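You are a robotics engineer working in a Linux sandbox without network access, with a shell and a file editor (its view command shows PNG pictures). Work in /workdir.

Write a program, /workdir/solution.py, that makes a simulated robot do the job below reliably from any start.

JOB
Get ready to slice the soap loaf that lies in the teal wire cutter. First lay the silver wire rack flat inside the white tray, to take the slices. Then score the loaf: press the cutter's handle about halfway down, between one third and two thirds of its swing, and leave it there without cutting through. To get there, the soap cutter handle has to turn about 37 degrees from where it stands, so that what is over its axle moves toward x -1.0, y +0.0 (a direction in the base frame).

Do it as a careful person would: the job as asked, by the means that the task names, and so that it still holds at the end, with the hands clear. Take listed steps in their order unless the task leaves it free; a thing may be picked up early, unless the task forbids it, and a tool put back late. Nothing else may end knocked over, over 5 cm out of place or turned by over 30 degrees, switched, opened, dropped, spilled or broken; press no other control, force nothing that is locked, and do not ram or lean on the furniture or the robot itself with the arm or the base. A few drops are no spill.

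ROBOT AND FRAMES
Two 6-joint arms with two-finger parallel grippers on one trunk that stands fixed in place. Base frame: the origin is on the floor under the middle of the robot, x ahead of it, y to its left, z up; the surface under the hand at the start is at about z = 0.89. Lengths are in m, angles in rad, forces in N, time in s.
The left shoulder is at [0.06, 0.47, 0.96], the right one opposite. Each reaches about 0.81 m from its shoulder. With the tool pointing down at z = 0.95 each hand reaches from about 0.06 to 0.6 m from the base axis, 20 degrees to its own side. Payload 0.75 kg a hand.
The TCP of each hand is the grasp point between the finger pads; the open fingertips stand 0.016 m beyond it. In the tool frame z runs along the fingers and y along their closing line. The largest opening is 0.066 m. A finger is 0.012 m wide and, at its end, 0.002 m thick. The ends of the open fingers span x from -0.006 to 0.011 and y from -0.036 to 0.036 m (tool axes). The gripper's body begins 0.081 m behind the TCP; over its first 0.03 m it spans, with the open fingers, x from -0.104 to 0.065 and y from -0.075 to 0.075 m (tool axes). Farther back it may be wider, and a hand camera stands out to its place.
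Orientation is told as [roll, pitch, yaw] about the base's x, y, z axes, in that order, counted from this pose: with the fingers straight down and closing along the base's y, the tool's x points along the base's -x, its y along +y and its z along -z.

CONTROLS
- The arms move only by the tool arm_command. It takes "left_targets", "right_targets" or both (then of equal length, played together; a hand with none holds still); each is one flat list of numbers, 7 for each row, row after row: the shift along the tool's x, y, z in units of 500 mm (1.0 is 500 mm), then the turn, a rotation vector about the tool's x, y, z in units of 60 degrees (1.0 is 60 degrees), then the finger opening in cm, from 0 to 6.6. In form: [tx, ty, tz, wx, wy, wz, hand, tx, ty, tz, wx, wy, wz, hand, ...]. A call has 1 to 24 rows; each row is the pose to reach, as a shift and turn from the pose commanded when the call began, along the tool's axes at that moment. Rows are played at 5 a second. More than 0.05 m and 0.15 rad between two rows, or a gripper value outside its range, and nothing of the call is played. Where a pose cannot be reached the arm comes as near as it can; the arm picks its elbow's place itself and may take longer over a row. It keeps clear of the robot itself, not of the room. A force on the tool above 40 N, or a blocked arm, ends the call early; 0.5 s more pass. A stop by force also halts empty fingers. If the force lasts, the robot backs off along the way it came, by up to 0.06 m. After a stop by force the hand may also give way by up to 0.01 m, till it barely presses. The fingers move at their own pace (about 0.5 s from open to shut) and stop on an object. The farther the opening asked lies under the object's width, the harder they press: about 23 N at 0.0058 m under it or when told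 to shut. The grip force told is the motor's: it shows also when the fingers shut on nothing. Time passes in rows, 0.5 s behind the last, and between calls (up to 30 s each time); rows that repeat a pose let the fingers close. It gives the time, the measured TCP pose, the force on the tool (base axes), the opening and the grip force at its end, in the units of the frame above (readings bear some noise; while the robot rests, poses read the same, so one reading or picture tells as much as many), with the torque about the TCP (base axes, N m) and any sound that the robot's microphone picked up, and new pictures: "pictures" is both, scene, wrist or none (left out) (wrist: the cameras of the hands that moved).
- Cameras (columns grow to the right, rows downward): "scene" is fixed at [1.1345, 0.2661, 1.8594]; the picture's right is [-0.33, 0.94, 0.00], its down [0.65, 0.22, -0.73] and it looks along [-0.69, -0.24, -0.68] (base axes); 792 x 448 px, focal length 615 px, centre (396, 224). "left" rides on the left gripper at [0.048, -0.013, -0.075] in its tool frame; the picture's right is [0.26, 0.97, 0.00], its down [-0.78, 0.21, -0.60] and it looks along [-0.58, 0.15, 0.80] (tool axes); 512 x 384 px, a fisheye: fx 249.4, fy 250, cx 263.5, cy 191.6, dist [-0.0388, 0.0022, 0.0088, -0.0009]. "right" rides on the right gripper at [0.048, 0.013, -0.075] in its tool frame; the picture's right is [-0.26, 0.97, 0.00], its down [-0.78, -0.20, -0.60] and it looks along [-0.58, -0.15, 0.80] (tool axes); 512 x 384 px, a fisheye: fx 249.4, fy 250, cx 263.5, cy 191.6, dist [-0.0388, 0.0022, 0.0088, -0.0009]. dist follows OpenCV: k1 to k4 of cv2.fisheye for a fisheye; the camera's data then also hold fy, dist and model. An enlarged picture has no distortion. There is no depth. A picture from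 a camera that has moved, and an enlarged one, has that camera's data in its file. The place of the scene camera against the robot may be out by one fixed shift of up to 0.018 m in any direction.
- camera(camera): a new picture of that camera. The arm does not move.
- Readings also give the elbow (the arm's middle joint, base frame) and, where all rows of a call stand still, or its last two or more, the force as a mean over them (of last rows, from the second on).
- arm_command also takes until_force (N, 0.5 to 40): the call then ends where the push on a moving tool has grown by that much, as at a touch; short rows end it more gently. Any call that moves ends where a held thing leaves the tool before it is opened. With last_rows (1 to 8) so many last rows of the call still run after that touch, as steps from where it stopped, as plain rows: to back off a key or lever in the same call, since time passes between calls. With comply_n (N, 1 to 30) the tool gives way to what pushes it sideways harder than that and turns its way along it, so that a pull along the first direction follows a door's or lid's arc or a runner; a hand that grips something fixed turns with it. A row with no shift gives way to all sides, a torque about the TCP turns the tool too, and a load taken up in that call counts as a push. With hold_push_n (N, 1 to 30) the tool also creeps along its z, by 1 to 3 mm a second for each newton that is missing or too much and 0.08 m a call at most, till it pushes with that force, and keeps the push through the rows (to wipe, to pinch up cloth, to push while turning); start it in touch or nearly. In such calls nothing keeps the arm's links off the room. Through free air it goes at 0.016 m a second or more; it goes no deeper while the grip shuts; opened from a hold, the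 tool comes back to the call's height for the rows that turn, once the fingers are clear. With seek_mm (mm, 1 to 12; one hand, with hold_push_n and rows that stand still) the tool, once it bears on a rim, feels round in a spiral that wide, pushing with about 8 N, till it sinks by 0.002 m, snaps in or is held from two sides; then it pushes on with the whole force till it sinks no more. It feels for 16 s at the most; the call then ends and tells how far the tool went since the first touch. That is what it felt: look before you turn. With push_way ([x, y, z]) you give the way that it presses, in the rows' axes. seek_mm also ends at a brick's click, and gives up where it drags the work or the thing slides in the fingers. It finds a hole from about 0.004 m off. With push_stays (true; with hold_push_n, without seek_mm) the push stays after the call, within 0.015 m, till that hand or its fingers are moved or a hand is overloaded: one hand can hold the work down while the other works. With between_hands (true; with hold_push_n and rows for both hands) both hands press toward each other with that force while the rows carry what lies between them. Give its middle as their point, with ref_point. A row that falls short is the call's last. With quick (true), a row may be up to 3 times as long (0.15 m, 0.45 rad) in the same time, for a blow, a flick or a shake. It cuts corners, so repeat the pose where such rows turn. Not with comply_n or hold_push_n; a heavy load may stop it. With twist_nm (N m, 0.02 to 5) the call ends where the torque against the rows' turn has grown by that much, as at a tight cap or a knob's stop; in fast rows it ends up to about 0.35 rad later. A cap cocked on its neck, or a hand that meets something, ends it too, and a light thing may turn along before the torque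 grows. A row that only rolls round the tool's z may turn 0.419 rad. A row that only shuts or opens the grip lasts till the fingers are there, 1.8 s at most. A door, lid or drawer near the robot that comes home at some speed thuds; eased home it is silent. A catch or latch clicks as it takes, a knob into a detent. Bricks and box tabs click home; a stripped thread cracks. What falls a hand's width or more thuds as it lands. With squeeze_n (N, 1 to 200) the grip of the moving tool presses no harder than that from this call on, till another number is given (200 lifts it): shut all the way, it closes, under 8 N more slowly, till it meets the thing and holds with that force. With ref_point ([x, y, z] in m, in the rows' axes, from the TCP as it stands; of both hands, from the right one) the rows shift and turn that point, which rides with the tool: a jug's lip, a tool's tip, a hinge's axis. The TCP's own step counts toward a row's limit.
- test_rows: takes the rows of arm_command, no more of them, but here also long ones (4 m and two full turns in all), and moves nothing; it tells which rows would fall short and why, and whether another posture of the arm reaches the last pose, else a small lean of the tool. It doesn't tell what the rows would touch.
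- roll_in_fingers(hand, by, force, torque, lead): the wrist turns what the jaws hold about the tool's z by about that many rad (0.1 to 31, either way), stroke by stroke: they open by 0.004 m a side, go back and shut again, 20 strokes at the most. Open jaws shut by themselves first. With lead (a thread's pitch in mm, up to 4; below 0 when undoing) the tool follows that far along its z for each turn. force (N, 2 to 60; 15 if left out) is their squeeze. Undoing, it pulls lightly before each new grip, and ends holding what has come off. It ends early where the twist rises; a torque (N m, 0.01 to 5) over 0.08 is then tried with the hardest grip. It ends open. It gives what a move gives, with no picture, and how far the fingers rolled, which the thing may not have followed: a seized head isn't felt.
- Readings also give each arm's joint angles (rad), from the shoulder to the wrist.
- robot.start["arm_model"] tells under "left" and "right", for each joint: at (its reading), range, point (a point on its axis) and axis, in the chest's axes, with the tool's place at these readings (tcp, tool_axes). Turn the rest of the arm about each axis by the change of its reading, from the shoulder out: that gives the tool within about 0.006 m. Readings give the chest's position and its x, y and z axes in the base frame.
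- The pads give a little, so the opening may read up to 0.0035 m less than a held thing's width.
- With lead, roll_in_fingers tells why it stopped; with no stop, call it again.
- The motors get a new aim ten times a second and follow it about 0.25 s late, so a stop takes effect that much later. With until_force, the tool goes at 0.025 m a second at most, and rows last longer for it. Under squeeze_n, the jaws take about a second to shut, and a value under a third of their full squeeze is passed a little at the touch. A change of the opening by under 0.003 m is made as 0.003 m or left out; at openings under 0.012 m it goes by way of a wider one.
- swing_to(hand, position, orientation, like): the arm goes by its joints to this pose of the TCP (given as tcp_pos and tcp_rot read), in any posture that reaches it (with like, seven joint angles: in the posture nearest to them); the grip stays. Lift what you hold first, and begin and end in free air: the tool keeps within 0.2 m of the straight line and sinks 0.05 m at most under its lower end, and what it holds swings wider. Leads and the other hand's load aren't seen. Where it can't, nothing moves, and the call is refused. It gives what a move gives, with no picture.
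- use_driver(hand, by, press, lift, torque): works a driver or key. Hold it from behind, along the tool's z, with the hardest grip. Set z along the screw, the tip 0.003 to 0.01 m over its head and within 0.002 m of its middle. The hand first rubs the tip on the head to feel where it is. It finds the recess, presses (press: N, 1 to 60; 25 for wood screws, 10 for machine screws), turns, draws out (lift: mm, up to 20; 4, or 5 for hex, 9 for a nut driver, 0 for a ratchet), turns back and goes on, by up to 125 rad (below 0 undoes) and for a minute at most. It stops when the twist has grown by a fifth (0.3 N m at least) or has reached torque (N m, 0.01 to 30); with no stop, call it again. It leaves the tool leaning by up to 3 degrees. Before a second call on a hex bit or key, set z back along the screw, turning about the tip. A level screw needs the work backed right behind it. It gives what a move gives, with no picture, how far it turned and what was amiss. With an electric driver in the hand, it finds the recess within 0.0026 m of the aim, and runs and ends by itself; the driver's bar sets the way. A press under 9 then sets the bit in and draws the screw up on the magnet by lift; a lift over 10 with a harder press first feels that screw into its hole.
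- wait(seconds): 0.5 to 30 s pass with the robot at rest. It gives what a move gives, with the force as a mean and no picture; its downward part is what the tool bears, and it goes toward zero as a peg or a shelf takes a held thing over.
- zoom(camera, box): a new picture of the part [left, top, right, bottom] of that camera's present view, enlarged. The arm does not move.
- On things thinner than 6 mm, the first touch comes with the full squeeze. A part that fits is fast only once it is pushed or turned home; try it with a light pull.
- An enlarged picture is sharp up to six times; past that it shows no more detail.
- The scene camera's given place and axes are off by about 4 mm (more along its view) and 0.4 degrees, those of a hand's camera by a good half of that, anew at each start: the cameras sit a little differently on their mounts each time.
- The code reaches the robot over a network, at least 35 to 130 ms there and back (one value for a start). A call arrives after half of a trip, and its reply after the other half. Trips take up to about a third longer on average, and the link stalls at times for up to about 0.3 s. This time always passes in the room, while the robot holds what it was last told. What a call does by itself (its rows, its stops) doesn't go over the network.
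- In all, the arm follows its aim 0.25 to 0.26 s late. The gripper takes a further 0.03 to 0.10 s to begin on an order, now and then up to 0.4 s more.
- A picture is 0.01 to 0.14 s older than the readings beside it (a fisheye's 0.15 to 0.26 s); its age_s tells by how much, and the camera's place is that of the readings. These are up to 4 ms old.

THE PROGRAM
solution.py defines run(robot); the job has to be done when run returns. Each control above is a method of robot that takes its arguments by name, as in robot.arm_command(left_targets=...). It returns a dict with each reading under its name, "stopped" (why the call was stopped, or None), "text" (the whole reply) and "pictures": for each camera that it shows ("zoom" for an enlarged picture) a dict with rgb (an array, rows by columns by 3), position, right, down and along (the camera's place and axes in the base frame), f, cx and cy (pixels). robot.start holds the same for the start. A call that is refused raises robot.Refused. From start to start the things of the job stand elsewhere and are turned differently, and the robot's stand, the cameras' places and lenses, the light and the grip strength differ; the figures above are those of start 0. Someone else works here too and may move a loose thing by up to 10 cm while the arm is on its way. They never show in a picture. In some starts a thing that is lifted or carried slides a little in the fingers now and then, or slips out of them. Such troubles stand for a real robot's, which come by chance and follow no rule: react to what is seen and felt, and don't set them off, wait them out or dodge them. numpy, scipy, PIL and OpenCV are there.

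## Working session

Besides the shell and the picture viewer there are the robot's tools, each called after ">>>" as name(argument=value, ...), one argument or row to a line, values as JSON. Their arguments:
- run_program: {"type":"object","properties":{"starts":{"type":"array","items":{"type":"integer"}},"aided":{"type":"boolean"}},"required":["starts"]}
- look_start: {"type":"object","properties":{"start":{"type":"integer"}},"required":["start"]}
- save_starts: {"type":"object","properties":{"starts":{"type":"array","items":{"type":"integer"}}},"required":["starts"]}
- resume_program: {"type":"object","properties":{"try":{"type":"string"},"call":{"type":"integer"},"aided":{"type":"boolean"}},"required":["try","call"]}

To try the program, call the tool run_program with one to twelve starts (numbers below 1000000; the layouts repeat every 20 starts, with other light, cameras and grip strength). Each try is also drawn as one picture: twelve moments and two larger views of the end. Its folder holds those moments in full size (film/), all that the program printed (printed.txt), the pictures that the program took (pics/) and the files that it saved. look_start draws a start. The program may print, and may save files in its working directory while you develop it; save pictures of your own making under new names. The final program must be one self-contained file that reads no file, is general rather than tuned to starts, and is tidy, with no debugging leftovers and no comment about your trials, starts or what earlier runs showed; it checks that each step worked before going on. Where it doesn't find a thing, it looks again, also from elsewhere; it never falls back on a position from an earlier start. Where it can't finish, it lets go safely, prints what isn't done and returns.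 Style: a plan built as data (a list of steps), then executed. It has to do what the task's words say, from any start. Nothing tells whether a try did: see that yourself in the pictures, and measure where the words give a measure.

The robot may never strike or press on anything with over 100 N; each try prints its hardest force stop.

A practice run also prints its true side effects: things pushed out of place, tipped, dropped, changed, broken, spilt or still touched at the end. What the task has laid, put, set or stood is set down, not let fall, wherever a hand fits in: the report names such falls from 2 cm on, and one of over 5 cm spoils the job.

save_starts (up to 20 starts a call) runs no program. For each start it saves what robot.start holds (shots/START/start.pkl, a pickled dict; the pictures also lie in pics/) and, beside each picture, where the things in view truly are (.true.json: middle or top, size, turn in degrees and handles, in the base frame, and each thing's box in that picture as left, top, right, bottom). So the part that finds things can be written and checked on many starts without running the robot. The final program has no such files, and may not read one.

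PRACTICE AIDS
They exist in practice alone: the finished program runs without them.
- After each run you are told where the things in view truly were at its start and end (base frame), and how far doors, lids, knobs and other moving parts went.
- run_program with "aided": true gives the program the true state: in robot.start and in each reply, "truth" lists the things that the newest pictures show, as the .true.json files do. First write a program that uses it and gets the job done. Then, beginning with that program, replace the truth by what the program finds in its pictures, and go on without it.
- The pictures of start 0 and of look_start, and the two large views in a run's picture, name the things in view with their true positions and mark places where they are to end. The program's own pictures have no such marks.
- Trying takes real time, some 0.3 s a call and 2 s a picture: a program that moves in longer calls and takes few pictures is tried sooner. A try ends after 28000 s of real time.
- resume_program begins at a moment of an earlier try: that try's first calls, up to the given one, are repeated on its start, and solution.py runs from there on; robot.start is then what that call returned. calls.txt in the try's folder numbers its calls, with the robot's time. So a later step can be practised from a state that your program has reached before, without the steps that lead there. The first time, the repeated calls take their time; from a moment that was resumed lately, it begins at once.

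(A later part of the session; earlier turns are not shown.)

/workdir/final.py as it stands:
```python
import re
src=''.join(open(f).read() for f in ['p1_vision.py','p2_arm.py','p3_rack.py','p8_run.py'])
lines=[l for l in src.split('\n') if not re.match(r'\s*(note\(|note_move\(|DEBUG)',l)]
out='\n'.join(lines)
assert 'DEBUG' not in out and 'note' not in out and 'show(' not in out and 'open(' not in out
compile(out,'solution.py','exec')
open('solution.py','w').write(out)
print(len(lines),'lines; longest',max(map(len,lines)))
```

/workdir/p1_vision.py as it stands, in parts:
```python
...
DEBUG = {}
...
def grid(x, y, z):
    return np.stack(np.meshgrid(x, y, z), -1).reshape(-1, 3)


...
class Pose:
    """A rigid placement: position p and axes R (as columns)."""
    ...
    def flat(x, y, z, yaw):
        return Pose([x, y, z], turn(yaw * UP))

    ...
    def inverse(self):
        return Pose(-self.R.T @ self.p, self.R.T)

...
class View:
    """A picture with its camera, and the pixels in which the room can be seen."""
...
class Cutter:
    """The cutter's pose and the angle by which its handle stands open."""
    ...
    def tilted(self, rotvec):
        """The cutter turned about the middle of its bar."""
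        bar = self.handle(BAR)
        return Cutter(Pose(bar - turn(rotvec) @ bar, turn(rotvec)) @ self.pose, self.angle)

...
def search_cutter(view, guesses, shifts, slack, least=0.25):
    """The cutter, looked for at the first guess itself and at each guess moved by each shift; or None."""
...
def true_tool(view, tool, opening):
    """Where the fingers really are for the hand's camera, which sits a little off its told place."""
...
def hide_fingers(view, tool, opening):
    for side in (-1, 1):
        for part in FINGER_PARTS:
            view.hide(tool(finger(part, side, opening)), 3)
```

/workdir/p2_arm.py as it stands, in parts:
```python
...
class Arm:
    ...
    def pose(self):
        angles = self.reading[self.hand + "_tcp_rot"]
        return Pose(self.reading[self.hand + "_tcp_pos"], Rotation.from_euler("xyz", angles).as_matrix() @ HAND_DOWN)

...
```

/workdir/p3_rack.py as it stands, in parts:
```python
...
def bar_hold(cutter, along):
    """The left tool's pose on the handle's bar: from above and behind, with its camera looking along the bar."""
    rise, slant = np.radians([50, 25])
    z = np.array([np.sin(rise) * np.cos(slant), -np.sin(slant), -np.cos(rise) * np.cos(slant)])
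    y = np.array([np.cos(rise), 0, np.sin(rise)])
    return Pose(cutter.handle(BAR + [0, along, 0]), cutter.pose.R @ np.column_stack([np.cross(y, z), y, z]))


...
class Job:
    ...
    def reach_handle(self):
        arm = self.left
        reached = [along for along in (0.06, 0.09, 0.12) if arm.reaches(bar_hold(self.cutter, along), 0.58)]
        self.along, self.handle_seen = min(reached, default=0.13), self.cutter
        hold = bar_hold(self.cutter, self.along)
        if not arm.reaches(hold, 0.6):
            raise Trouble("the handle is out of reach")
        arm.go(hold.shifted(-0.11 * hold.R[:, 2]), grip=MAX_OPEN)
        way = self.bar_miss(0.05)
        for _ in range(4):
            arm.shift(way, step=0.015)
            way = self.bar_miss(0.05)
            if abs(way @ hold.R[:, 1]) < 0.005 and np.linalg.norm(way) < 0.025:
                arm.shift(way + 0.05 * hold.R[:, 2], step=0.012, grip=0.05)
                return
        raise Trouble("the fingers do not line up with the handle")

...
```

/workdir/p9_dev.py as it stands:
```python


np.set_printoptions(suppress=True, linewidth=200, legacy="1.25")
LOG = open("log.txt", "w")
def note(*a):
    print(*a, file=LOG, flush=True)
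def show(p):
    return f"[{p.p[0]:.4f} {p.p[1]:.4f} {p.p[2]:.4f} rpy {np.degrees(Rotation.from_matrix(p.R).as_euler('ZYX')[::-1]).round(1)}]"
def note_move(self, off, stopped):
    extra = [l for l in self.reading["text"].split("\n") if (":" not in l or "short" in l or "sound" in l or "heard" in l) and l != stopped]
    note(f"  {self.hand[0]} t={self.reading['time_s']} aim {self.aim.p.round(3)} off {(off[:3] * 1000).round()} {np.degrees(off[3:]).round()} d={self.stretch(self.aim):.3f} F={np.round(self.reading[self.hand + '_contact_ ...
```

View /workdir/m0.png

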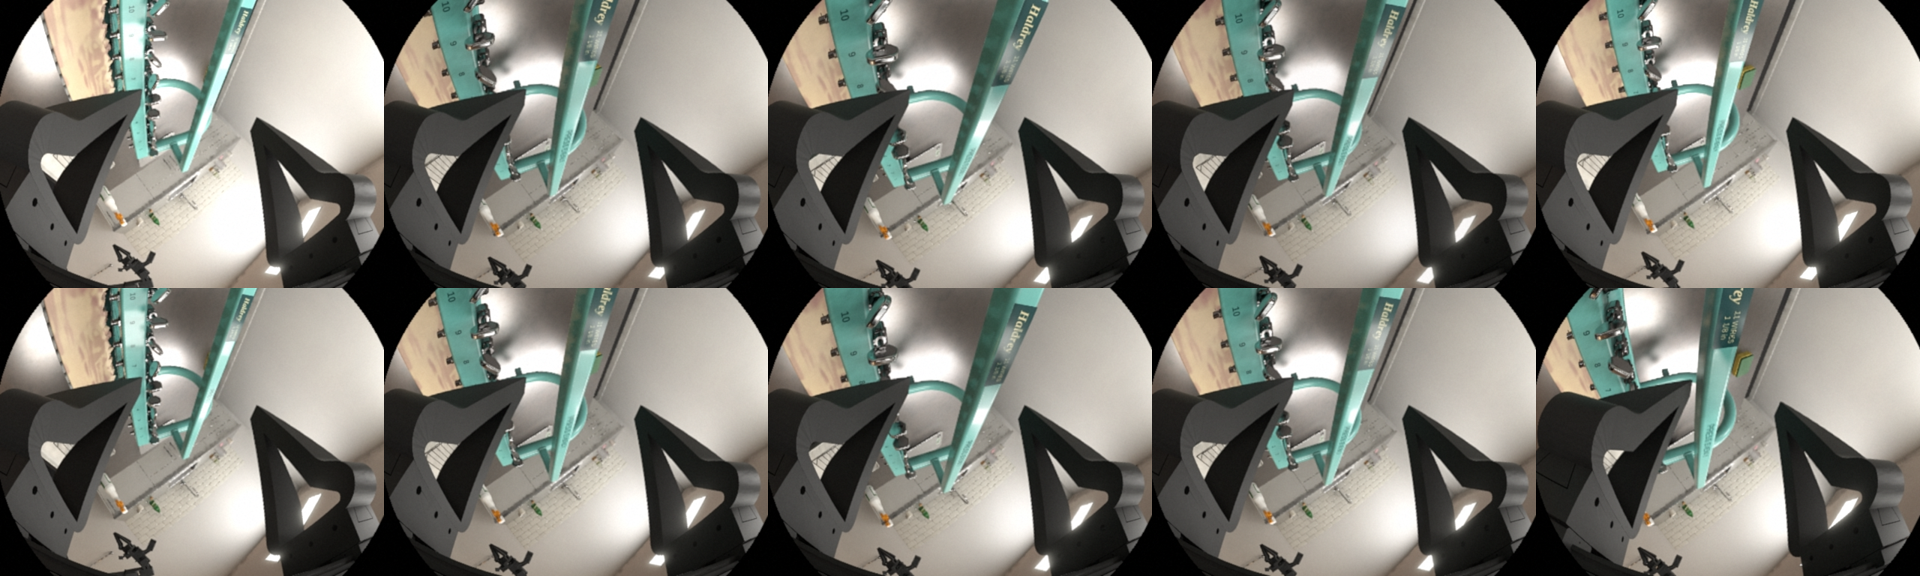

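```bash
cd /workdir && cat p1_vision.py p2_arm.py p3_rack.py p8_run.py p9_dev.py > sol4_dev.py && cat > t23.py <<'EOF'
import json, glob, sys, numpy as np
from PIL import Image
import sol4_dev as S
def load(f):
    d=json.load(open(f+'.json')); d['rgb']=np.array(Image.open(f+'.png').convert('RGB')); return S.View(d)
for d in sys.argv[1:]:
    print(d)
    v=load(d+'/pics/001_scene')
    guesses = [S.Cutter(S.Pose.flat(*S.CUTTER_AREA, yaw), S.SWING) for yaw in np.radians(np.arange(-30, 31, 10))]
    cut=S.search_cutter(v,guesses,S.grid(0.02*np.arange(-10,11),0.02*np.arange(-18,19),[0]),S.STANDING)
    v0=load(d+'/pics/000_left')
    nominal=S.Pose([0.048,-0.013,-0.075],S.Rotation.from_matrix(np.column_stack([[0.26,0.97,0],[-0.78,0.21,-0.60],[-0.58,0.15,0.80]])).as_matrix())
    t0=S.true_tool(v0,v0.pose@nominal.inverse(),0.066); tfc=v0.pose.inverse()@t0
    seen=cut; lastn=-99
    for f in sorted(glob.glob(d+'/pics/*left.png'))[1:]:
        n=int(f[-12:-9])
        if n-lastn>6: seen=cut
        lastn=n
        view=load(f[:-4]); tool=view.pose@tfc; S.hide_fingers(view,tool,0.066)
        across=0.008*np.arange(-5,6)
        s=S.search_cutter(view,[seen.tilted(by) for by in S.grid(*3*[[0,-0.08,0.08]])],S.grid(across,[-0.02,0,0.02],across),S.FROM_HAND,least=0.4)
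        seen=s or seen
        h=S.bar_hold(seen,0.09); way=h.p-0.05*tool.R[:,2]-tool.p
        print(' ',n,'tool',tool.p.round(3),'bar',h.p.round(3),'way(tool axes)',(1000*way@tool.R).round(),S.DEBUG['cutter'] if s else None)
EOF
python t23.py runs/036_start148
```

```text
runs/036_start148
  57 tool [0.517 0.245 1.247] bar [0.608 0.229 1.193] way(tool axes) [28. 18. 52.] (0.5, 0.92)
  59 tool [0.578 0.219 1.223] bar [0.601 0.24  1.192] way(tool axes) [ 34.  -8. -24.] (0.54, 0.95)
  62 tool [0.574 0.223 1.204] bar [0.601 0.244 1.191] way(tool axes) [ 31.   7. -32.] (0.62, 0.89)
  64 tool [0.566 0.232 1.22 ] bar [0.6   0.239 1.194] way(tool axes) [ 23.   3. -14.] (0.67, 0.93)
  66 tool [0.563 0.234 1.238] bar [0.599 0.227 1.196] way(tool axes) [16. -8.  4.] (0.64, 0.93)
  76 tool [0.516 0.245 1.246] bar [0.607 0.243 1.191] way(tool axes) [42. 17. 47.] (0.57, 0.95)
  78 tool [0.574 0.223 1.225] bar [0.601 0.243 1.192] way(tool axes) [ 36.  -7. -20.] (0.59, 0.95)
  81 tool [0.575 0.232 1.206] bar [0.6   0.242 1.193] way(tool axes) [ 20.   7. -29.] (0.59, 0.89)
  83 tool [0.568 0.235 1.221] bar [0.599 0.239 1.194] way(tool axes) [ 20.   1. -15.] (0.66, 0.92)
  86 tool [0.591 0.213 1.22 ] bar [0.599 0.238 1.192] way(tool axes) [ 33. -16. -38.] (0.54, 1.0)
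```

```bash
cd /workdir && python - <<'EOF'
s=open('p3_rack.py').read()
a="if abs(way @ hold.R[:, 1]) < 0.005 and np.linalg.norm(way) < 0.025:"
assert a in s
s=s.replace(a,"if abs(way @ hold.R[:, 1]) < 0.011 and np.linalg.norm(way) < 0.04:")
open('p3_rack.py','w').write(s)
EOF
python final.py
```

```text
1227 lines; longest 120
```

>>> run_program(
  starts=[157,158,159,160,162,163,166,167,168,171,173,175],
)

```text
start 157: the program ran to its end; ended at 107 s after 61 calls; force stops 0; side effects: none; picture: runs/037_start157/film.png
truly, at the start (base frame, m): wire drying rack middle [0.676, -0.22, 0.901], turned -103.0 degrees; white drying tray top [0.378, -0.295, 0.894], turned 79.0 degrees; soap cutter handle middle [0.636, 0.15, 1.049], turned to 74.0 degrees (shut 0.0, open 74.0); alcohol spray bottle trigger middle [0.38, -0.559, 1.07], turned to -0.0 degrees (shut 0.0, open 20.0); alcohol spray bottle middle [0.38, -0.59, 1.002], turned -90.0 degrees; soap loaf middle [0.442, 0.554, 0.939], turned -166.0 degrees; soap loaf middle [0.471, 0.461, 0.939], turned -166.0 degrees; tenth wire peg middle [0.559, 0.27, 1.138], turned to -0.0 degrees (shut 0.0, open 360.0); drying tray middle [0.378, -0.295, 0.901], turned 79.0 degrees; eighth wire peg middle [0.559, 0.213, 1.138], turned to -0.0 degrees (shut 0.0, open 360.0); seventh wire peg middle [0.559, 0.184, 1.138], turned to -0.0 degrees (shut 0.0, open 360.0); scrap tub middle [0.4, 0.79, 0.93], turned 93.0 degrees; soap loaf middle [0.519, 0.153, 0.954], turned 90.0 degrees
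truly, at the end (base frame, m): wire drying rack middle [0.38, -0.301, 0.905], turned -95.0 degrees; white drying tray top [0.378, -0.295, 0.894], turned 79.0 degrees; soap cutter handle middle [0.56, 0.15, 1.048], turned to 38.2 degrees (shut 0.0, open 74.0); alcohol spray bottle trigger middle [0.38, -0.559, 1.07], turned to -0.0 degrees (shut 0.0, open 20.0); eleventh wire peg middle [0.446, 0.298, 1.075], turned to -0.0 degrees (shut 0.0, open 360.0); alcohol spray bottle middle [0.38, -0.59, 1.002], turned -90.0 degrees; tenth wire peg middle [0.446, 0.27, 1.075], turned to -0.0 degrees (shut 0.0, open 360.0); ninth wire peg middle [0.446, 0.241, 1.075], turned to 0.0 degrees (shut 0.0, open 360.0); soap loaf middle [0.442, 0.554, 0.939], turned -166.0 degrees; soap loaf middle [0.471, 0.461, 0.939], turned -166.0 degrees; eighth wire peg middle [0.446, 0.213, 1.075], turned to -0.0 degrees (shut 0.0, open 360.0); seventh wire peg middle [0.446, 0.184, 1.075], turned to -0.0 degrees (shut 0.0, open 360.0); drying tray middle [0.378, -0.295, 0.901], turned 79.0 degrees; sixth wire peg middle [0.446, 0.155, 1.075], turned to 0.0 degrees (shut 0.0, open 360.0); fifth wire peg middle [0.446, 0.127, 1.075], turned to 0.0 degrees (shut 0.0, open 360.0); fourth wire peg middle [0.446, 0.098, 1.075], turned to -0.0 degrees (shut 0.0, open 360.0)
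truly, parts that move: soap cutter handle turns from 0 (shut) to 74 (open) degrees: 74 at the start, 38.1 to 74.6 on the way, 38.2 at the end; alcohol spray bottle trigger turns from 0 (shut) to 20 (open) degrees: -0 at the start, -0 to -0 on the way, -0 at the end; tenth wire peg turns from 0 (shut) to 360 (open) degrees: -0 at the start, -0 to -0 on the way, -0 at the end; eighth wire peg turns from 0 (shut) to 360 (open) degrees: -0 at the start, -0 to -0 on the way, -0 at the end; seventh wire peg turns from 0 (shut) to 360 (open) degrees: -0 at the start, -0 to -0 on the way, -0 at the end; first wire peg turns from 0 (shut) to 360 (open) degrees: 0 at the start, 0 to 0 on the way, 0 at the end; second wire peg turns from 0 (shut) to 360 (open) degrees: -0 at the start, -0 to -0 on the way, -0 at the end; third wire peg turns from 0 (shut) to 360 (open) degrees: -0 at the start, -0 to -0 on the way, -0 at the end
Trouble: the wire is sliding out of the fingers
Done: lay the wire rack flat inside the tray
Done: press the cutter's handle halfway down

start 158: the program ran to its end; ended at 104 s after 62 calls; force stops 0; side effects: none; picture: runs/037_start158/film.png
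truly, at the start (base frame, m): wire drying rack middle [0.672, -0.217, 0.901], turned -151.0 degrees; white drying tray top [0.371, -0.223, 0.894], turned -98.0 degrees; soap cutter handle middle [0.636, 0.2, 1.049], turned to 74.0 degrees (shut 0.0, open 74.0); alcohol spray bottle trigger middle [0.38, -0.509, 1.07], turned to -0.0 degrees (shut 0.0, open 20.0); alcohol spray bottle middle [0.38, -0.54, 1.002], turned -90.0 degrees; soap loaf middle [0.471, 0.511, 0.939], turned -166.0 degrees; eleventh wire peg middle [0.559, 0.348, 1.138], turned to -0.0 degrees (shut 0.0, open 360.0); soap loaf middle [0.442, 0.604, 0.939], turned -166.0 degrees; tenth wire peg middle [0.559, 0.32, 1.138], turned to -0.0 degrees (shut 0.0, open 360.0); drying tray middle [0.371, -0.223, 0.901], turned -98.0 degrees; soap loaf middle [0.519, 0.203, 0.954], turned 90.0 degrees; wire soap cutter middle [0.474, 0.2, 0.922], turned 90.0 degrees
truly, at the end (base frame, m): wire drying rack middle [0.38, -0.225, 0.905], turned -101.0 degrees; white drying tray top [0.371, -0.223, 0.894], turned -98.0 degrees; soap cutter handle middle [0.56, 0.2, 1.048], turned to 38.5 degrees (shut 0.0, open 74.0); alcohol spray bottle trigger middle [0.38, -0.509, 1.07], turned to -0.0 degrees (shut 0.0, open 20.0); tenth wire peg middle [0.446, 0.32, 1.076], turned to -0.0 degrees (shut 0.0, open 360.0); alcohol spray bottle middle [0.38, -0.54, 1.002], turned -90.0 degrees; ninth wire peg middle [0.446, 0.291, 1.076], turned to 0.0 degrees (shut 0.0, open 360.0); eighth wire peg middle [0.446, 0.263, 1.076], turned to -0.0 degrees (shut 0.0, open 360.0); seventh wire peg middle [0.446, 0.234, 1.076], turned to -0.0 degrees (shut 0.0, open 360.0); soap loaf middle [0.471, 0.511, 0.939], turned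 -166.0 degrees; sixth wire peg middle [0.446, 0.206, 1.076], turned to 0.0 degrees (shut 0.0, open 360.0); soap loaf middle [0.442, 0.604, 0.939], turned -166.0 degrees; fourth wire peg middle [0.446, 0.148, 1.076], turned to -0.0 degrees (shut 0.0, open 360.0); drying tray middle [0.371, -0.223, 0.901], turned -98.0 degrees; third wire peg middle [0.446, 0.12, 1.076], turned to -0.0 degrees (shut 0.0, open 360.0); soap loaf middle [0.518, 0.203, 0.954], turned 90.0 degrees
truly, parts that move: soap cutter handle turns from 0 (shut) to 74 (open) degrees: 74 at the start, 38.3 to 74.4 on the way, 38.5 at the end; alcohol spray bottle trigger turns from 0 (shut) to 20 (open) degrees: -0 at the start, -0 to -0 on the way, -0 at the end; eleventh wire peg turns from 0 (shut) to 360 (open) degrees: -0 at the start, -0 to -0 on the way, -0 at the end; tenth wire peg turns from 0 (shut) to 360 (open) degrees: -0 at the start, -0 to -0 on the way, -0 at the end; kitchen scale tare button slides from 0 (shut) to 2 (open) mm: -0 at the start, -0 to -0 on the way, -0 at the end; second wire peg turns from 0 (shut) to 360 (open) degrees: -0 at the start, -0 to -0 on the way, -0 at the end; fifth wire peg turns from 0 (shut) to 360 (open) degrees: 0 at the start, 0 to 0 on the way, 0 at the end; ninth wire peg turns from 0 (shut) to 360 (open) degrees: 0 at the start, 0 to 0 on the way, 0 at the end
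Done: lay the wire rack flat inside the tray
Done: press the cutter's handle halfway down

start 159: the program ran to its end; ended at 172 s after 100 calls; force stops 1, the hardest at 40 N; side effects: none; picture: runs/037_start159/film.png
truly, at the start (base frame, m): wire drying rack middle [0.668, -0.293, 0.901], turned -76.0 degrees; white drying tray top [0.39, -0.3, 0.894], turned 90.0 degrees; soap cutter handle middle [0.636, 0.1, 1.049], turned to 74.0 degrees (shut 0.0, open 74.0); alcohol spray bottle trigger middle [0.38, -0.609, 1.07], turned to -0.0 degrees (shut 0.0, open 20.0); soap loaf middle [0.442, 0.504, 0.939], turned -166.0 degrees; alcohol spray bottle middle [0.38, -0.64, 1.002], turned -90.0 degrees; soap loaf middle [0.471, 0.411, 0.939], turned -166.0 degrees; drying tray middle [0.39, -0.3, 0.901], turned 90.0 degrees; scrap tub middle [0.4, 0.74, 0.93], turned 93.0 degrees
truly, at the end (base frame, m): wire drying rack middle [0.39, -0.303, 0.905], turned -91.0 degrees; white drying tray top [0.39, -0.3, 0.894], turned 90.0 degrees; soap cutter handle middle [0.56, 0.1, 1.048], turned to 38.5 degrees (shut 0.0, open 74.0); alcohol spray bottle trigger middle [0.38, -0.609, 1.07], turned to -0.0 degrees (shut 0.0, open 20.0); alcohol spray bottle middle [0.38, -0.64, 1.002], turned -90.0 degrees; soap loaf middle [0.442, 0.504, 0.939], turned -166.0 degrees; tenth wire peg middle [0.446, 0.22, 1.076], turned to -0.0 degrees (shut 0.0, open 360.0); soap loaf middle [0.471, 0.411, 0.939], turned -166.0 degrees; ninth wire peg middle [0.446, 0.191, 1.076], turned to 0.0 degrees (shut 0.0, open 360.0); drying tray middle [0.39, -0.3, 0.901], turned 90.0 degrees; eighth wire peg middle [0.446, 0.163, 1.076], turned to -0.0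 degrees (shut 0.0, open 360.0); seventh wire peg middle [0.446, 0.134, 1.076], turned to -0.0 degrees (shut 0.0, open 360.0); scrap tub middle [0.4, 0.74, 0.93], turned 93.0 degrees
truly, parts that move: soap cutter handle turns from 0 (shut) to 74 (open) degrees: 74 at the start, 38.5 to 74 on the way, 38.5 at the end; alcohol spray bottle trigger turns from 0 (shut) to 20 (open) degrees: -0 at the start, -0 to -0 on the way, -0 at the end; first wire peg turns from 0 (shut) to 360 (open) degrees: 0 at the start, 0 to 0 on the way, 0 at the end; second wire peg turns from 0 (shut) to 360 (open) degrees: -0 at the start, -0 to -0 on the way, -0 at the end; kitchen scale tare button slides from 0 (shut) to 2 (open) mm: -0 at the start, -0 to -0 on the way, -0 at the end; third wire peg turns from 0 (shut) to 360 (open) degrees: -0 at the start, -0 to -0 on the way, -0 at the end; fourth wire peg turns from 0 (shut) to 360 (open) degrees: -0 at the start, -0 to -0 on the way, -0 at the end; ninth wire peg turns from 0 (shut) to 360 (open) degrees: 0 at the start, 0 to 0 on the way, 0 at the end
Done: lay the wire rack flat inside the tray
Done: press the cutter's handle halfway down

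start 160: the program ran to its end; ended at 261 s after 140 calls; force stops 0; side effects: none; picture: runs/037_start160/film.png
truly, at the start (base frame, m): wire drying rack middle [0.649, -0.273, 0.901], turned -99.0 degrees; white drying tray top [0.39, -0.25, 0.894], turned 90.0 degrees; soap cutter handle middle [0.636, 0.15, 1.049], turned to 74.0 degrees (shut 0.0, open 74.0); alcohol spray bottle trigger middle [0.38, -0.559, 1.07], turned to -0.0 degrees (shut 0.0, open 20.0); alcohol spray bottle middle [0.38, -0.59, 1.002], turned -90.0 degrees; soap loaf middle [0.442, 0.554, 0.939], turned -166.0 degrees; soap loaf middle [0.471, 0.461, 0.939], turned -166.0 degrees; drying tray middle [0.39, -0.25, 0.901], turned 90.0 degrees; eighth wire peg middle [0.559, 0.213, 1.138], turned to -0.0 degrees (shut 0.0, open 360.0); scrap tub middle [0.4, 0.79, 0.93], turned 93.0 degrees; soap loaf middle [0.519, 0.153, 0.954], turned 90.0 degrees
truly, at the end (base frame, m): wire drying rack middle [0.394, -0.254, 0.905], turned -92.0 degrees; white drying tray top [0.39, -0.25, 0.894], turned 90.0 degrees; soap cutter handle middle [0.56, 0.15, 1.048], turned to 38.6 degrees (shut 0.0, open 74.0); alcohol spray bottle trigger middle [0.38, -0.559, 1.07], turned to -0.0 degrees (shut 0.0, open 20.0); alcohol spray bottle middle [0.38, -0.59, 1.002], turned -90.0 degrees; tenth wire peg middle [0.446, 0.27, 1.076], turned to -0.0 degrees (shut 0.0, open 360.0); ninth wire peg middle [0.446, 0.241, 1.076], turned to 0.0 degrees (shut 0.0, open 360.0); soap loaf middle [0.442, 0.554, 0.939], turned -166.0 degrees; soap loaf middle [0.471, 0.461, 0.939], turned -166.0 degrees; eighth wire peg middle [0.446, 0.213, 1.076], turned to -0.0 degrees (shut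 0.0, open 360.0); seventh wire peg middle [0.446, 0.184, 1.076], turned to -0.0 degrees (shut 0.0, open 360.0); sixth wire peg middle [0.446, 0.156, 1.076], turned to 0.0 degrees (shut 0.0, open 360.0); drying tray middle [0.39, -0.25, 0.901], turned 90.0 degrees; fourth wire peg middle [0.446, 0.098, 1.076], turned to -0.0 degrees (shut 0.0, open 360.0); scrap tub middle [0.4, 0.79, 0.93], turned 93.0 degrees; third wire peg middle [0.446, 0.07, 1.076], turned to -0.0 degrees (shut 0.0, open 360.0)
truly, parts that move: soap cutter handle turns from 0 (shut) to 74 (open) degrees: 74 at the start, 38.4 to 74.6 on the way, 38.6 at the end; alcohol spray bottle trigger turns from 0 (shut) to 20 (open) degrees: -0 at the start, -0 to -0 on the way, -0 at the end; eighth wire peg turns from 0 (shut) to 360 (open) degrees: -0 at the start, -0 to -0 on the way, -0 at the end; first wire peg turns from 0 (shut) to 360 (open) degrees: 0 at the start, 0 to 0 on the way, 0 at the end; kitchen scale tare button slides from 0 (shut) to 2 (open) mm: -0 at the start, -0 to -0 on the way, -0 at the end; tenth wire peg turns from 0 (shut) to 360 (open) degrees: -0 at the start, -0 to -0 on the way, -0 at the end; ninth wire peg turns from 0 (shut) to 360 (open) degrees: 0 at the start, 0 to 0 on the way, 0 at the end; eleventh wire peg turns from 0 (shut) to 360 (open) degrees: -0 at the start, -0 to -0 on the way, -0 at the end
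Trouble: the rack has moved
Trouble: the right arm was stopped: stopped in row 4 (right hand): the held thing left the tool; the commanded pose is now the measured one
Done: lay the wire rack flat inside the tray
Done: press the cutter's handle halfway down

start 162: the program ran to its end; ended at 152 s after 85 calls; force stops 0; side effects: none; picture: runs/037_start162/film.png
truly, at the start (base frame, m): wire drying rack middle [0.676, -0.294, 0.901], turned -82.0 degrees; white drying tray top [0.39, -0.3, 0.894], turned 90.0 degrees; soap cutter handle middle [0.636, 0.1, 1.049], turned to 74.0 degrees (shut 0.0, open 74.0); alcohol spray bottle trigger middle [0.38, -0.609, 1.07], turned to -0.0 degrees (shut 0.0, open 20.0); soap loaf middle [0.442, 0.504, 0.939], turned -166.0 degrees; alcohol spray bottle middle [0.38, -0.64, 1.002], turned -90.0 degrees; soap loaf middle [0.471, 0.411, 0.939], turned -166.0 degrees; drying tray middle [0.39, -0.3, 0.901], turned 90.0 degrees; scrap tub middle [0.4, 0.74, 0.93], turned 93.0 degrees
truly, at the end (base frame, m): wire drying rack middle [0.393, -0.299, 0.905], turned -92.0 degrees; white drying tray top [0.39, -0.3, 0.894], turned 90.0 degrees; soap cutter handle middle [0.56, 0.1, 1.048], turned to 38.3 degrees (shut 0.0, open 74.0); alcohol spray bottle trigger middle [0.38, -0.609, 1.07], turned to -0.0 degrees (shut 0.0, open 20.0); alcohol spray bottle middle [0.38, -0.64, 1.002], turned -90.0 degrees; soap loaf middle [0.442, 0.504, 0.939], turned -166.0 degrees; tenth wire peg middle [0.446, 0.22, 1.075], turned to -0.0 degrees (shut 0.0, open 360.0); soap loaf middle [0.471, 0.411, 0.939], turned -166.0 degrees; ninth wire peg middle [0.446, 0.191, 1.075], turned to 0.0 degrees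 (shut 0.0, open 360.0); drying tray middle [0.39, -0.3, 0.901], turned 90.0 degrees; eighth wire peg middle [0.446, 0.163, 1.075], turned to -0.0 degrees (shut 0.0, open 360.0); seventh wire peg middle [0.446, 0.134, 1.075], turned to -0.0 degrees (shut 0.0, open 360.0); scrap tub middle [0.4, 0.74, 0.93], turned 93.0 degrees; sixth wire peg middle [0.446, 0.106, 1.075], turned to 0.0 degrees (shut 0.0, open 360.0)
truly, parts that move: soap cutter handle turns from 0 (shut) to 74 (open) degrees: 74 at the start, 38.1 to 74.4 on the way, 38.3 at the end; alcohol spray bottle trigger turns from 0 (shut) to 20 (open) degrees: -0 at the start, -0 to -0 on the way, -0 at the end; first wire peg turns from 0 (shut) to 360 (open) degrees: 0 at the start, 0 to 0 on the way, 0 at the end; second wire peg turns from 0 (shut) to 360 (open) degrees: -0 at the start, -0 to -0 on the way, -0 at the end; kitchen scale tare button slides from 0 (shut) to 2 (open) mm: -0 at the start, -0 to -0 on the way, -0 at the end; fifth wire peg turns from 0 (shut) to 360 (open) degrees: 0 at the start, 0 to 0 on the way, 0 at the end; fourth wire peg turns from 0 (shut) to 360 (open) degrees: -0 at the start, -0 to -0 on the way, -0 at the end; third wire peg turns from 0 (shut) to 360 (open) degrees: -0 at the start, -0 to -0 on the way, -0 at the end
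Done: lay the wire rack flat inside the tray
Done: press the cutter's handle halfway down

start 163: the program ran to its end; ended at 108 s after 62 calls; force stops 0; side effects: none; picture: runs/037_start163/film.png
truly, at the start (base frame, m): wire drying rack middle [0.635, -0.175, 0.901], turned 84.0 degrees; white drying tray top [0.376, -0.272, 0.894], turned -94.0 degrees; soap cutter handle middle [0.636, 0.2, 1.049], turned to 74.0 degrees (shut 0.0, open 74.0); alcohol spray bottle trigger middle [0.38, -0.509, 1.07], turned to -0.0 degrees (shut 0.0, open 20.0); alcohol spray bottle middle [0.38, -0.54, 1.002], turned -90.0 degrees; soap loaf middle [0.471, 0.511, 0.939], turned -166.0 degrees; eleventh wire peg middle [0.559, 0.348, 1.138], turned to -0.0 degrees (shut 0.0, open 360.0); soap loaf middle [0.442, 0.604, 0.939], turned -166.0 degrees; tenth wire peg middle [0.559, 0.32, 1.138], turned to -0.0 degrees (shut 0.0, open 360.0); ninth wire peg middle [0.559, 0.291, 1.138], turned to 0.0 degrees (shut 0.0, open 360.0); eighth wire peg middle [0.559, 0.263, 1.138], turned to -0.0 degrees (shut 0.0, open 360.0); drying tray middle [0.376, -0.272, 0.901], turned -94.0 degrees; seventh wire peg middle [0.559, 0.234, 1.138], turned to -0.0 degrees (shut 0.0, open 360.0); sixth wire peg middle [0.559, 0.205, 1.138], turned to 0.0 degrees (shut 0.0, open 360.0); fifth wire peg middle [0.559, 0.177, 1.138], turned to 0.0 degrees (shut 0.0, open 360.0); soap loaf middle [0.519, 0.203, 0.954], turned 90.0 degrees
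truly, at the end (base frame, m): wire drying rack middle [0.38, -0.278, 0.905], turned 90.0 degrees; white drying tray top [0.376, -0.272, 0.894], turned -94.0 degrees; soap cutter handle middle [0.559, 0.2, 1.048], turned to 37.8 degrees (shut 0.0, open 74.0); alcohol spray bottle trigger middle [0.38, -0.509, 1.07], turned to -0.0 degrees (shut 0.0, open 20.0); eleventh wire peg middle [0.444, 0.348, 1.074], turned to -0.0 degrees (shut 0.0, open 360.0); tenth wire peg middle [0.444, 0.32, 1.074], turned to -0.0 degrees (shut 0.0, open 360.0); alcohol spray bottle middle [0.38, -0.54, 1.002], turned -90.0 degrees; ninth wire peg middle [0.444, 0.291, 1.074], turned to 0.0 degrees (shut 0.0, open 360.0); eighth wire peg middle [0.444, 0.263, 1.074], turned to -0.0 degrees (shut 0.0, open 360.0); seventh wire peg middle [0.444, 0.234, 1.074], turned to -0.0 degrees (shut 0.0, open 360.0); soap loaf middle [0.471, 0.511, 0.939], turned -166.0 degrees; soap loaf middle [0.442, 0.604, 0.939], turned -166.0 degrees; sixth wire peg middle [0.444, 0.205, 1.074], turned to 0.0 degrees (shut 0.0, open 360.0); fifth wire peg middle [0.444, 0.177, 1.074], turned to 0.0 degrees (shut 0.0, open 360.0); drying tray middle [0.376, -0.272, 0.901], turned -94.0 degrees; fourth wire peg middle [0.444, 0.148, 1.074], turned to -0.0 degrees (shut 0.0, open 360.0)
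truly, parts that move: soap cutter handle turns from 0 (shut) to 74 (open) degrees: 74 at the start, 37.5 to 74.3 on the way, 37.8 at the end; alcohol spray bottle trigger turns from 0 (shut) to 20 (open) degrees: -0 at the start, -0 to -0 on the way, -0 at the end; eleventh wire peg turns from 0 (shut) to 360 (open) degrees: -0 at the start, -0 to -0 on the way, -0 at the end; tenth wire peg turns from 0 (shut) to 360 (open) degrees: -0 at the start, -0 to -0 on the way, -0 at the end; ninth wire peg turns from 0 (shut) to 360 (open) degrees: 0 at the start, 0 to 0 on the way, 0 at the end; eighth wire peg turns from 0 (shut) to 360 (open) degrees: -0 at the start, -0 to -0 on the way, -0 at the end; seventh wire peg turns from 0 (shut) to 360 (open) degrees: -0 at the start, -0 to -0 on the way, -0 at the end; sixth wire peg turns from 0 (shut) to 360 (open) degrees: 0 at the start, 0 to 0 on the way, 0 at the end
Done: lay the wire rack flat inside the tray
Done: press the cutter's handle halfway down

start 166: the program ran to its end; ended at 98 s after 57 calls; force stops 0; side effects: none; picture: runs/037_start166/film.png
truly, at the start (base frame, m): wire drying rack middle [0.661, -0.229, 0.901], turned -23.0 degrees; white drying tray top [0.383, -0.183, 0.894], turned 92.0 degrees; soap cutter handle middle [0.636, 0.25, 1.049], turned to 74.0 degrees (shut 0.0, open 74.0); alcohol spray bottle trigger middle [0.38, -0.459, 1.07], turned to -0.0 degrees (shut 0.0, open 20.0); alcohol spray bottle middle [0.38, -0.49, 1.002], turned -90.0 degrees; eleventh wire peg middle [0.559, 0.398, 1.138], turned to -0.0 degrees (shut 0.0, open 360.0); tenth wire peg middle [0.559, 0.37, 1.138], turned to -0.0 degrees (shut 0.0, open 360.0); ninth wire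 peg middle [0.559, 0.341, 1.138], turned to 0.0 degrees (shut 0.0, open 360.0); soap loaf middle [0.471, 0.561, 0.939], turned -166.0 degrees; soap loaf middle [0.442, 0.654, 0.939], turned -166.0 degrees; soap loaf middle [0.519, 0.253, 0.954], turned 90.0 degrees; wire soap cutter middle [0.474, 0.25, 0.922], turned 90.0 degrees; drying tray middle [0.383, -0.183, 0.901], turned 92.0 degrees; first wire peg middle [0.559, 0.113, 1.138], turned to 0.0 degrees (shut 0.0, open 360.0)
truly, at the end (base frame, m): wire drying rack middle [0.388, -0.186, 0.905], turned -89.0 degrees; white drying tray top [0.38, -0.183, 0.894], turned 92.0 degrees; soap cutter handle middle [0.558, 0.25, 1.047], turned to 37.5 degrees (shut 0.0, open 74.0); alcohol spray bottle trigger middle [0.38, -0.459, 1.07], turned to -0.0 degrees (shut 0.0, open 20.0); tenth wire peg middle [0.444, 0.37, 1.073], turned to -0.0 degrees (shut 0.0, open 360.0); ninth wire peg middle [0.444, 0.341, 1.073], turned to 0.0 degrees (shut 0.0, open 360.0); alcohol spray bottle middle [0.38, -0.49, 1.002], turned -90.0 degrees; eighth wire peg middle [0.444, 0.313, 1.073], turned to -0.0 degrees (shut 0.0, open 360.0); seventh wire peg middle [0.444, 0.284, 1.073], turned to -0.0 degrees (shut 0.0, open 360.0); sixth wire peg middle [0.444, 0.255, 1.073], turned to 0.0 degrees (shut 0.0, open 360.0); soap loaf middle [0.471, 0.561, 0.939], turned -166.0 degrees; fourth wire peg middle [0.444, 0.198, 1.073], turned to -0.0 degrees (shut 0.0, open 360.0); soap loaf middle [0.442, 0.654, 0.939], turned -166.0 degrees; third wire peg middle [0.444, 0.17, 1.073], turned to -0.0 degrees (shut 0.0, open 360.0); second wire peg middle [0.444, 0.141, 1.073], turned to -0.0 degrees (shut 0.0, open 360.0); soap loaf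 middle [0.518, 0.253, 0.954], turned 90.0 degrees
truly, parts that move: soap cutter handle turns from 0 (shut) to 74 (open) degrees: 74 at the start, 37.2 to 74.6 on the way, 37.5 at the end; alcohol spray bottle trigger turns from 0 (shut) to 20 (open) degrees: -0 at the start, -0 to -0 on the way, -0 at the end; eleventh wire peg turns from 0 (shut) to 360 (open) degrees: -0 at the start, -0 to -0 on the way, -0 at the end; tenth wire peg turns from 0 (shut) to 360 (open) degrees: -0 at the start, -0 to -0 on the way, -0 at the end; ninth wire peg turns from 0 (shut) to 360 (open) degrees: 0 at the start, 0 to 0 on the way, 0 at the end; first wire peg turns from 0 (shut) to 360 (open) degrees: 0 at the start, 0 to 0 on the way, 0 at the end; kitchen scale tare button slides from 0 (shut) to 2 (open) mm: -0 at the start, -0 to -0 on the way, -0 at the end; eighth wire peg turns from 0 (shut) to 360 (open) degrees: -0 at the start, -0 to -0 on the way, -0 at the end
Done: lay the wire rack flat inside the tray
Done: press the cutter's handle halfway down

start 167: the program ran to its end; ended at 211 s after 123 calls; force stops 0; side effects: none; picture: runs/037_start167/film.png
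truly, at the start (base frame, m): wire drying rack middle [0.652, -0.292, 0.901], turned 101.0 degrees; white drying tray top [0.422, -0.295, 0.894], turned 88.0 degrees; soap cutter handle middle [0.636, 0.1, 1.049], turned to 74.0 degrees (shut 0.0, open 74.0); alcohol spray bottle trigger middle [0.38, -0.609, 1.07], turned to -0.0 degrees (shut 0.0, open 20.0); soap loaf middle [0.442, 0.504, 0.939], turned -166.0 degrees; alcohol spray bottle middle [0.38, -0.64, 1.002], turned -90.0 degrees; soap loaf middle [0.471, 0.411, 0.939], turned -166.0 degrees; drying tray middle [0.422, -0.295, 0.901], turned 88.0 degrees; scrap tub middle [0.4, 0.74, 0.93], turned 93.0 degrees; seventh wire peg middle [0.559, 0.134, 1.138], turned to -0.0 degrees (shut 0.0, open 360.0)
truly, at the end (base frame, m): wire drying rack middle [0.426, -0.297, 0.905], turned 89.0 degrees; white drying tray top [0.419, -0.295, 0.894], turned 88.0 degrees; soap cutter handle middle [0.56, 0.1, 1.048], turned to 38.2 degrees (shut 0.0, open 74.0); alcohol spray bottle trigger middle [0.38, -0.609, 1.07], turned to -0.0 degrees (shut 0.0, open 20.0); alcohol spray bottle middle [0.38, -0.64, 1.002], turned -90.0 degrees; eleventh wire peg middle [0.445, 0.248, 1.075], turned to -0.0 degrees (shut 0.0, open 360.0); soap loaf middle [0.442, 0.504, 0.939], turned -166.0 degrees; tenth wire peg middle [0.445, 0.22, 1.075], turned to -0.0 degrees (shut 0.0, open 360.0); soap loaf middle [0.471, 0.411, 0.939], turned -166.0 degrees; ninth wire peg middle [0.445, 0.191, 1.075], turned to 0.0 degrees (shut 0.0, open 360.0); eighth wire peg middle [0.445, 0.163, 1.075], turned to -0.0 degrees (shut 0.0, open 360.0); drying tray middle [0.419, -0.295, 0.901], turned 88.0 degrees; seventh wire peg middle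 [0.445, 0.134, 1.075], turned to -0.0 degrees (shut 0.0, open 360.0); scrap tub middle [0.4, 0.74, 0.93], turned 93.0 degrees; sixth wire peg middle [0.445, 0.106, 1.075], turned to 0.0 degrees (shut 0.0, open 360.0)
truly, parts that move: soap cutter handle turns from 0 (shut) to 74 (open) degrees: 74 at the start, 37.9 to 74.2 on the way, 38.2 at the end; alcohol spray bottle trigger turns from 0 (shut) to 20 (open) degrees: -0 at the start, -0 to -0 on the way, -0 at the end; seventh wire peg turns from 0 (shut) to 360 (open) degrees: -0 at the start, -0 to -0 on the way, -0 at the end; first wire peg turns from 0 (shut) to 360 (open) degrees: 0 at the start, 0 to 0 on the way, 0 at the end; second wire peg turns from 0 (shut) to 360 (open) degrees: -0 at the start, -0 to -0 on the way, -0 at the end; third wire peg turns from 0 (shut) to 360 (open) degrees: -0 at the start, -0 to -0 on the way, -0 at the end; fourth wire peg turns from 0 (shut) to 360 (open) degrees: -0 at the start, -0 to -0 on the way, -0 at the end; kitchen scale tare button slides from 0 (shut) to 2 (open) mm: -0 at the start, -0 to -0 on the way, -0 at the end
Trouble: the right arm was stopped: stopped in row 6 (right hand): the held thing left the tool; the commanded pose is now the measured one
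Done: lay the wire rack flat inside the tray
Done: press the cutter's handle halfway down

start 168: the program ran to its end; ended at 102 s after 61 calls; force stops 0; side effects: none; picture: runs/037_start168/film.png
truly, at the start (base frame, m): wire drying rack middle [0.654, -0.24, 0.901], turned -126.0 degrees; white drying tray top [0.39, -0.25, 0.894], turned 90.0 degrees; soap cutter handle middle [0.636, 0.15, 1.049], turned to 74.0 degrees (shut 0.0, open 74.0); alcohol spray bottle trigger middle [0.38, -0.559, 1.07], turned to -0.0 degrees (shut 0.0, open 20.0); alcohol spray bottle middle [0.38, -0.59, 1.002], turned -90.0 degrees; soap loaf middle [0.442, 0.554, 0.939], turned -166.0 degrees; soap loaf middle [0.471, 0.461, 0.939], turned -166.0 degrees; drying tray middle [0.39, -0.25, 0.901], turned 90.0 degrees; scrap tub middle [0.4, 0.79, 0.93], turned 93.0 degrees; soap loaf middle [0.519, 0.153, 0.954], turned 90.0 degrees
truly, at the end (base frame, m): wire drying rack middle [0.396, -0.244, 0.905], turned -90.0 degrees; white drying tray top [0.39, -0.25, 0.894], turned 90.0 degrees; soap cutter handle middle [0.561, 0.15, 1.048], turned to 39.0 degrees (shut 0.0, open 74.0); alcohol spray bottle trigger middle [0.38, -0.559, 1.07], turned to -0.0 degrees (shut 0.0, open 20.0); alcohol spray bottle middle [0.38, -0.59, 1.002], turned -90.0 degrees; tenth wire peg middle [0.448, 0.27, 1.077], turned to -0.0 degrees (shut 0.0, open 360.0); ninth wire peg middle [0.448, 0.241, 1.077], turned to 0.0 degrees (shut 0.0, open 360.0); soap loaf middle [0.442, 0.554, 0.939], turned -166.0 degrees; soap loaf middle [0.471, 0.461, 0.939], turned -166.0 degrees; eighth wire peg middle [0.448, 0.213, 1.077], turned to -0.0 degrees (shut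 0.0, open 360.0); seventh wire peg middle [0.448, 0.184, 1.077], turned to -0.0 degrees (shut 0.0, open 360.0); sixth wire peg middle [0.448, 0.156, 1.077], turned to 0.0 degrees (shut 0.0, open 360.0); drying tray middle [0.39, -0.25, 0.901], turned 90.0 degrees; fourth wire peg middle [0.448, 0.098, 1.077], turned to -0.0 degrees (shut 0.0, open 360.0); scrap tub middle [0.4, 0.79, 0.93], turned 93.0 degrees; third wire peg middle [0.448, 0.07, 1.077], turned to -0.0 degrees (shut 0.0, open 360.0)
truly, parts that move: soap cutter handle turns from 0 (shut) to 74 (open) degrees: 74 at the start, 38.5 to 74.5 on the way, 39 at the end; alcohol spray bottle trigger turns from 0 (shut) to 20 (open) degrees: -0 at the start, -0 to -0 on the way, -0 at the end; first wire peg turns from 0 (shut) to 360 (open) degrees: 0 at the start, 0 to 0 on the way, 0 at the end; kitchen scale tare button slides from 0 (shut) to 2 (open) mm: -0 at the start, -0 to -0 on the way, -0 at the end; second wire peg turns from 0 (shut) to 360 (open) degrees: -0 at the start, -0 to -0 on the way, -0 at the end; third wire peg turns from 0 (shut) to 360 (open) degrees: -0 at the start, -0 to -0 on the way, -0 at the end; fourth wire peg turns from 0 (shut) to 360 (open) degrees: -0 at the start, -0 to -0 on the way, -0 at the end; eleventh wire peg turns from 0 (shut) to 360 (open) degrees: -0 at the start, -0 to -0 on the way, -0 at the end
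Done: lay the wire rack flat inside the tray
Done: press the cutter's handle halfway down

start 171: the program ran to its end; ended at 155 s after 89 calls; force stops 0; side effects: none; picture: runs/037_start171/film.png
truly, at the start (base frame, m): wire drying rack middle [0.663, -0.086, 0.901], turned -176.0 degrees; white drying tray top [0.39, -0.2, 0.894], turned 90.0 degrees; soap cutter handle middle [0.636, 0.2, 1.049], turned to 74.0 degrees (shut 0.0, open 74.0); alcohol spray bottle trigger middle [0.38, -0.509, 1.07], turned to -0.0 degrees (shut 0.0, open 20.0); alcohol spray bottle middle [0.38, -0.54, 1.002], turned -90.0 degrees; soap loaf middle [0.471, 0.511, 0.939], turned -166.0 degrees; eleventh wire peg middle [0.559, 0.348, 1.138], turned to -0.0 degrees (shut 0.0, open 360.0); soap loaf middle [0.442, 0.604, 0.939], turned -166.0 degrees; ninth wire peg middle [0.559, 0.291, 1.138], turned to 0.0 degrees (shut 0.0, open 360.0); sixth wire peg middle [0.559, 0.205, 1.138], turned to 0.0 degrees (shut 0.0, open 360.0); drying tray middle [0.39, -0.2, 0.901], turned 90.0 degrees; fifth wire peg middle [0.559, 0.177, 1.138], turned to 0.0 degrees (shut 0.0, open 360.0); soap loaf middle [0.519, 0.203, 0.954], turned 90.0 degrees; wire soap cutter middle [0.474, 0.2, 0.922], turned 90.0 degrees
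truly, at the end (base frame, m): wire drying rack middle [0.39, -0.198, 0.905], turned -88.0 degrees; white drying tray top [0.39, -0.2, 0.894], turned 90.0 degrees; soap cutter handle middle [0.559, 0.2, 1.048], turned to 38.0 degrees (shut 0.0, open 74.0); alcohol spray bottle trigger middle [0.38, -0.509, 1.07], turned to -0.0 degrees (shut 0.0, open 20.0); eleventh wire peg middle [0.445, 0.348, 1.075], turned to -0.0 degrees (shut 0.0, open 360.0); tenth wire peg middle [0.445, 0.32, 1.075], turned to -0.0 degrees (shut 0.0, open 360.0); alcohol spray bottle middle [0.38, -0.54, 1.002], turned -90.0 degrees; ninth wire peg middle [0.445, 0.291, 1.075], turned to 0.0 degrees (shut 0.0, open 360.0); eighth wire peg middle [0.445, 0.263, 1.075], turned to -0.0 degrees (shut 0.0, open 360.0); seventh wire peg middle [0.445, 0.234, 1.075], turned to -0.0 degrees (shut 0.0, open 360.0); soap loaf middle [0.471, 0.511, 0.939], turned -166.0 degrees; soap loaf middle [0.442, 0.604, 0.939], turned -166.0 degrees; sixth wire peg middle [0.445, 0.205, 1.075], turned to 0.0 degrees (shut 0.0, open 360.0); fifth wire peg middle [0.445, 0.177, 1.075], turned to 0.0 degrees (shut 0.0, open 360.0); fourth wire peg middle [0.445, 0.148, 1.075], turned to -0.0 degrees (shut 0.0, open 360.0); third wire peg middle [0.445, 0.12, 1.075], turned to -0.0 degrees (shut 0.0, open 360.0)
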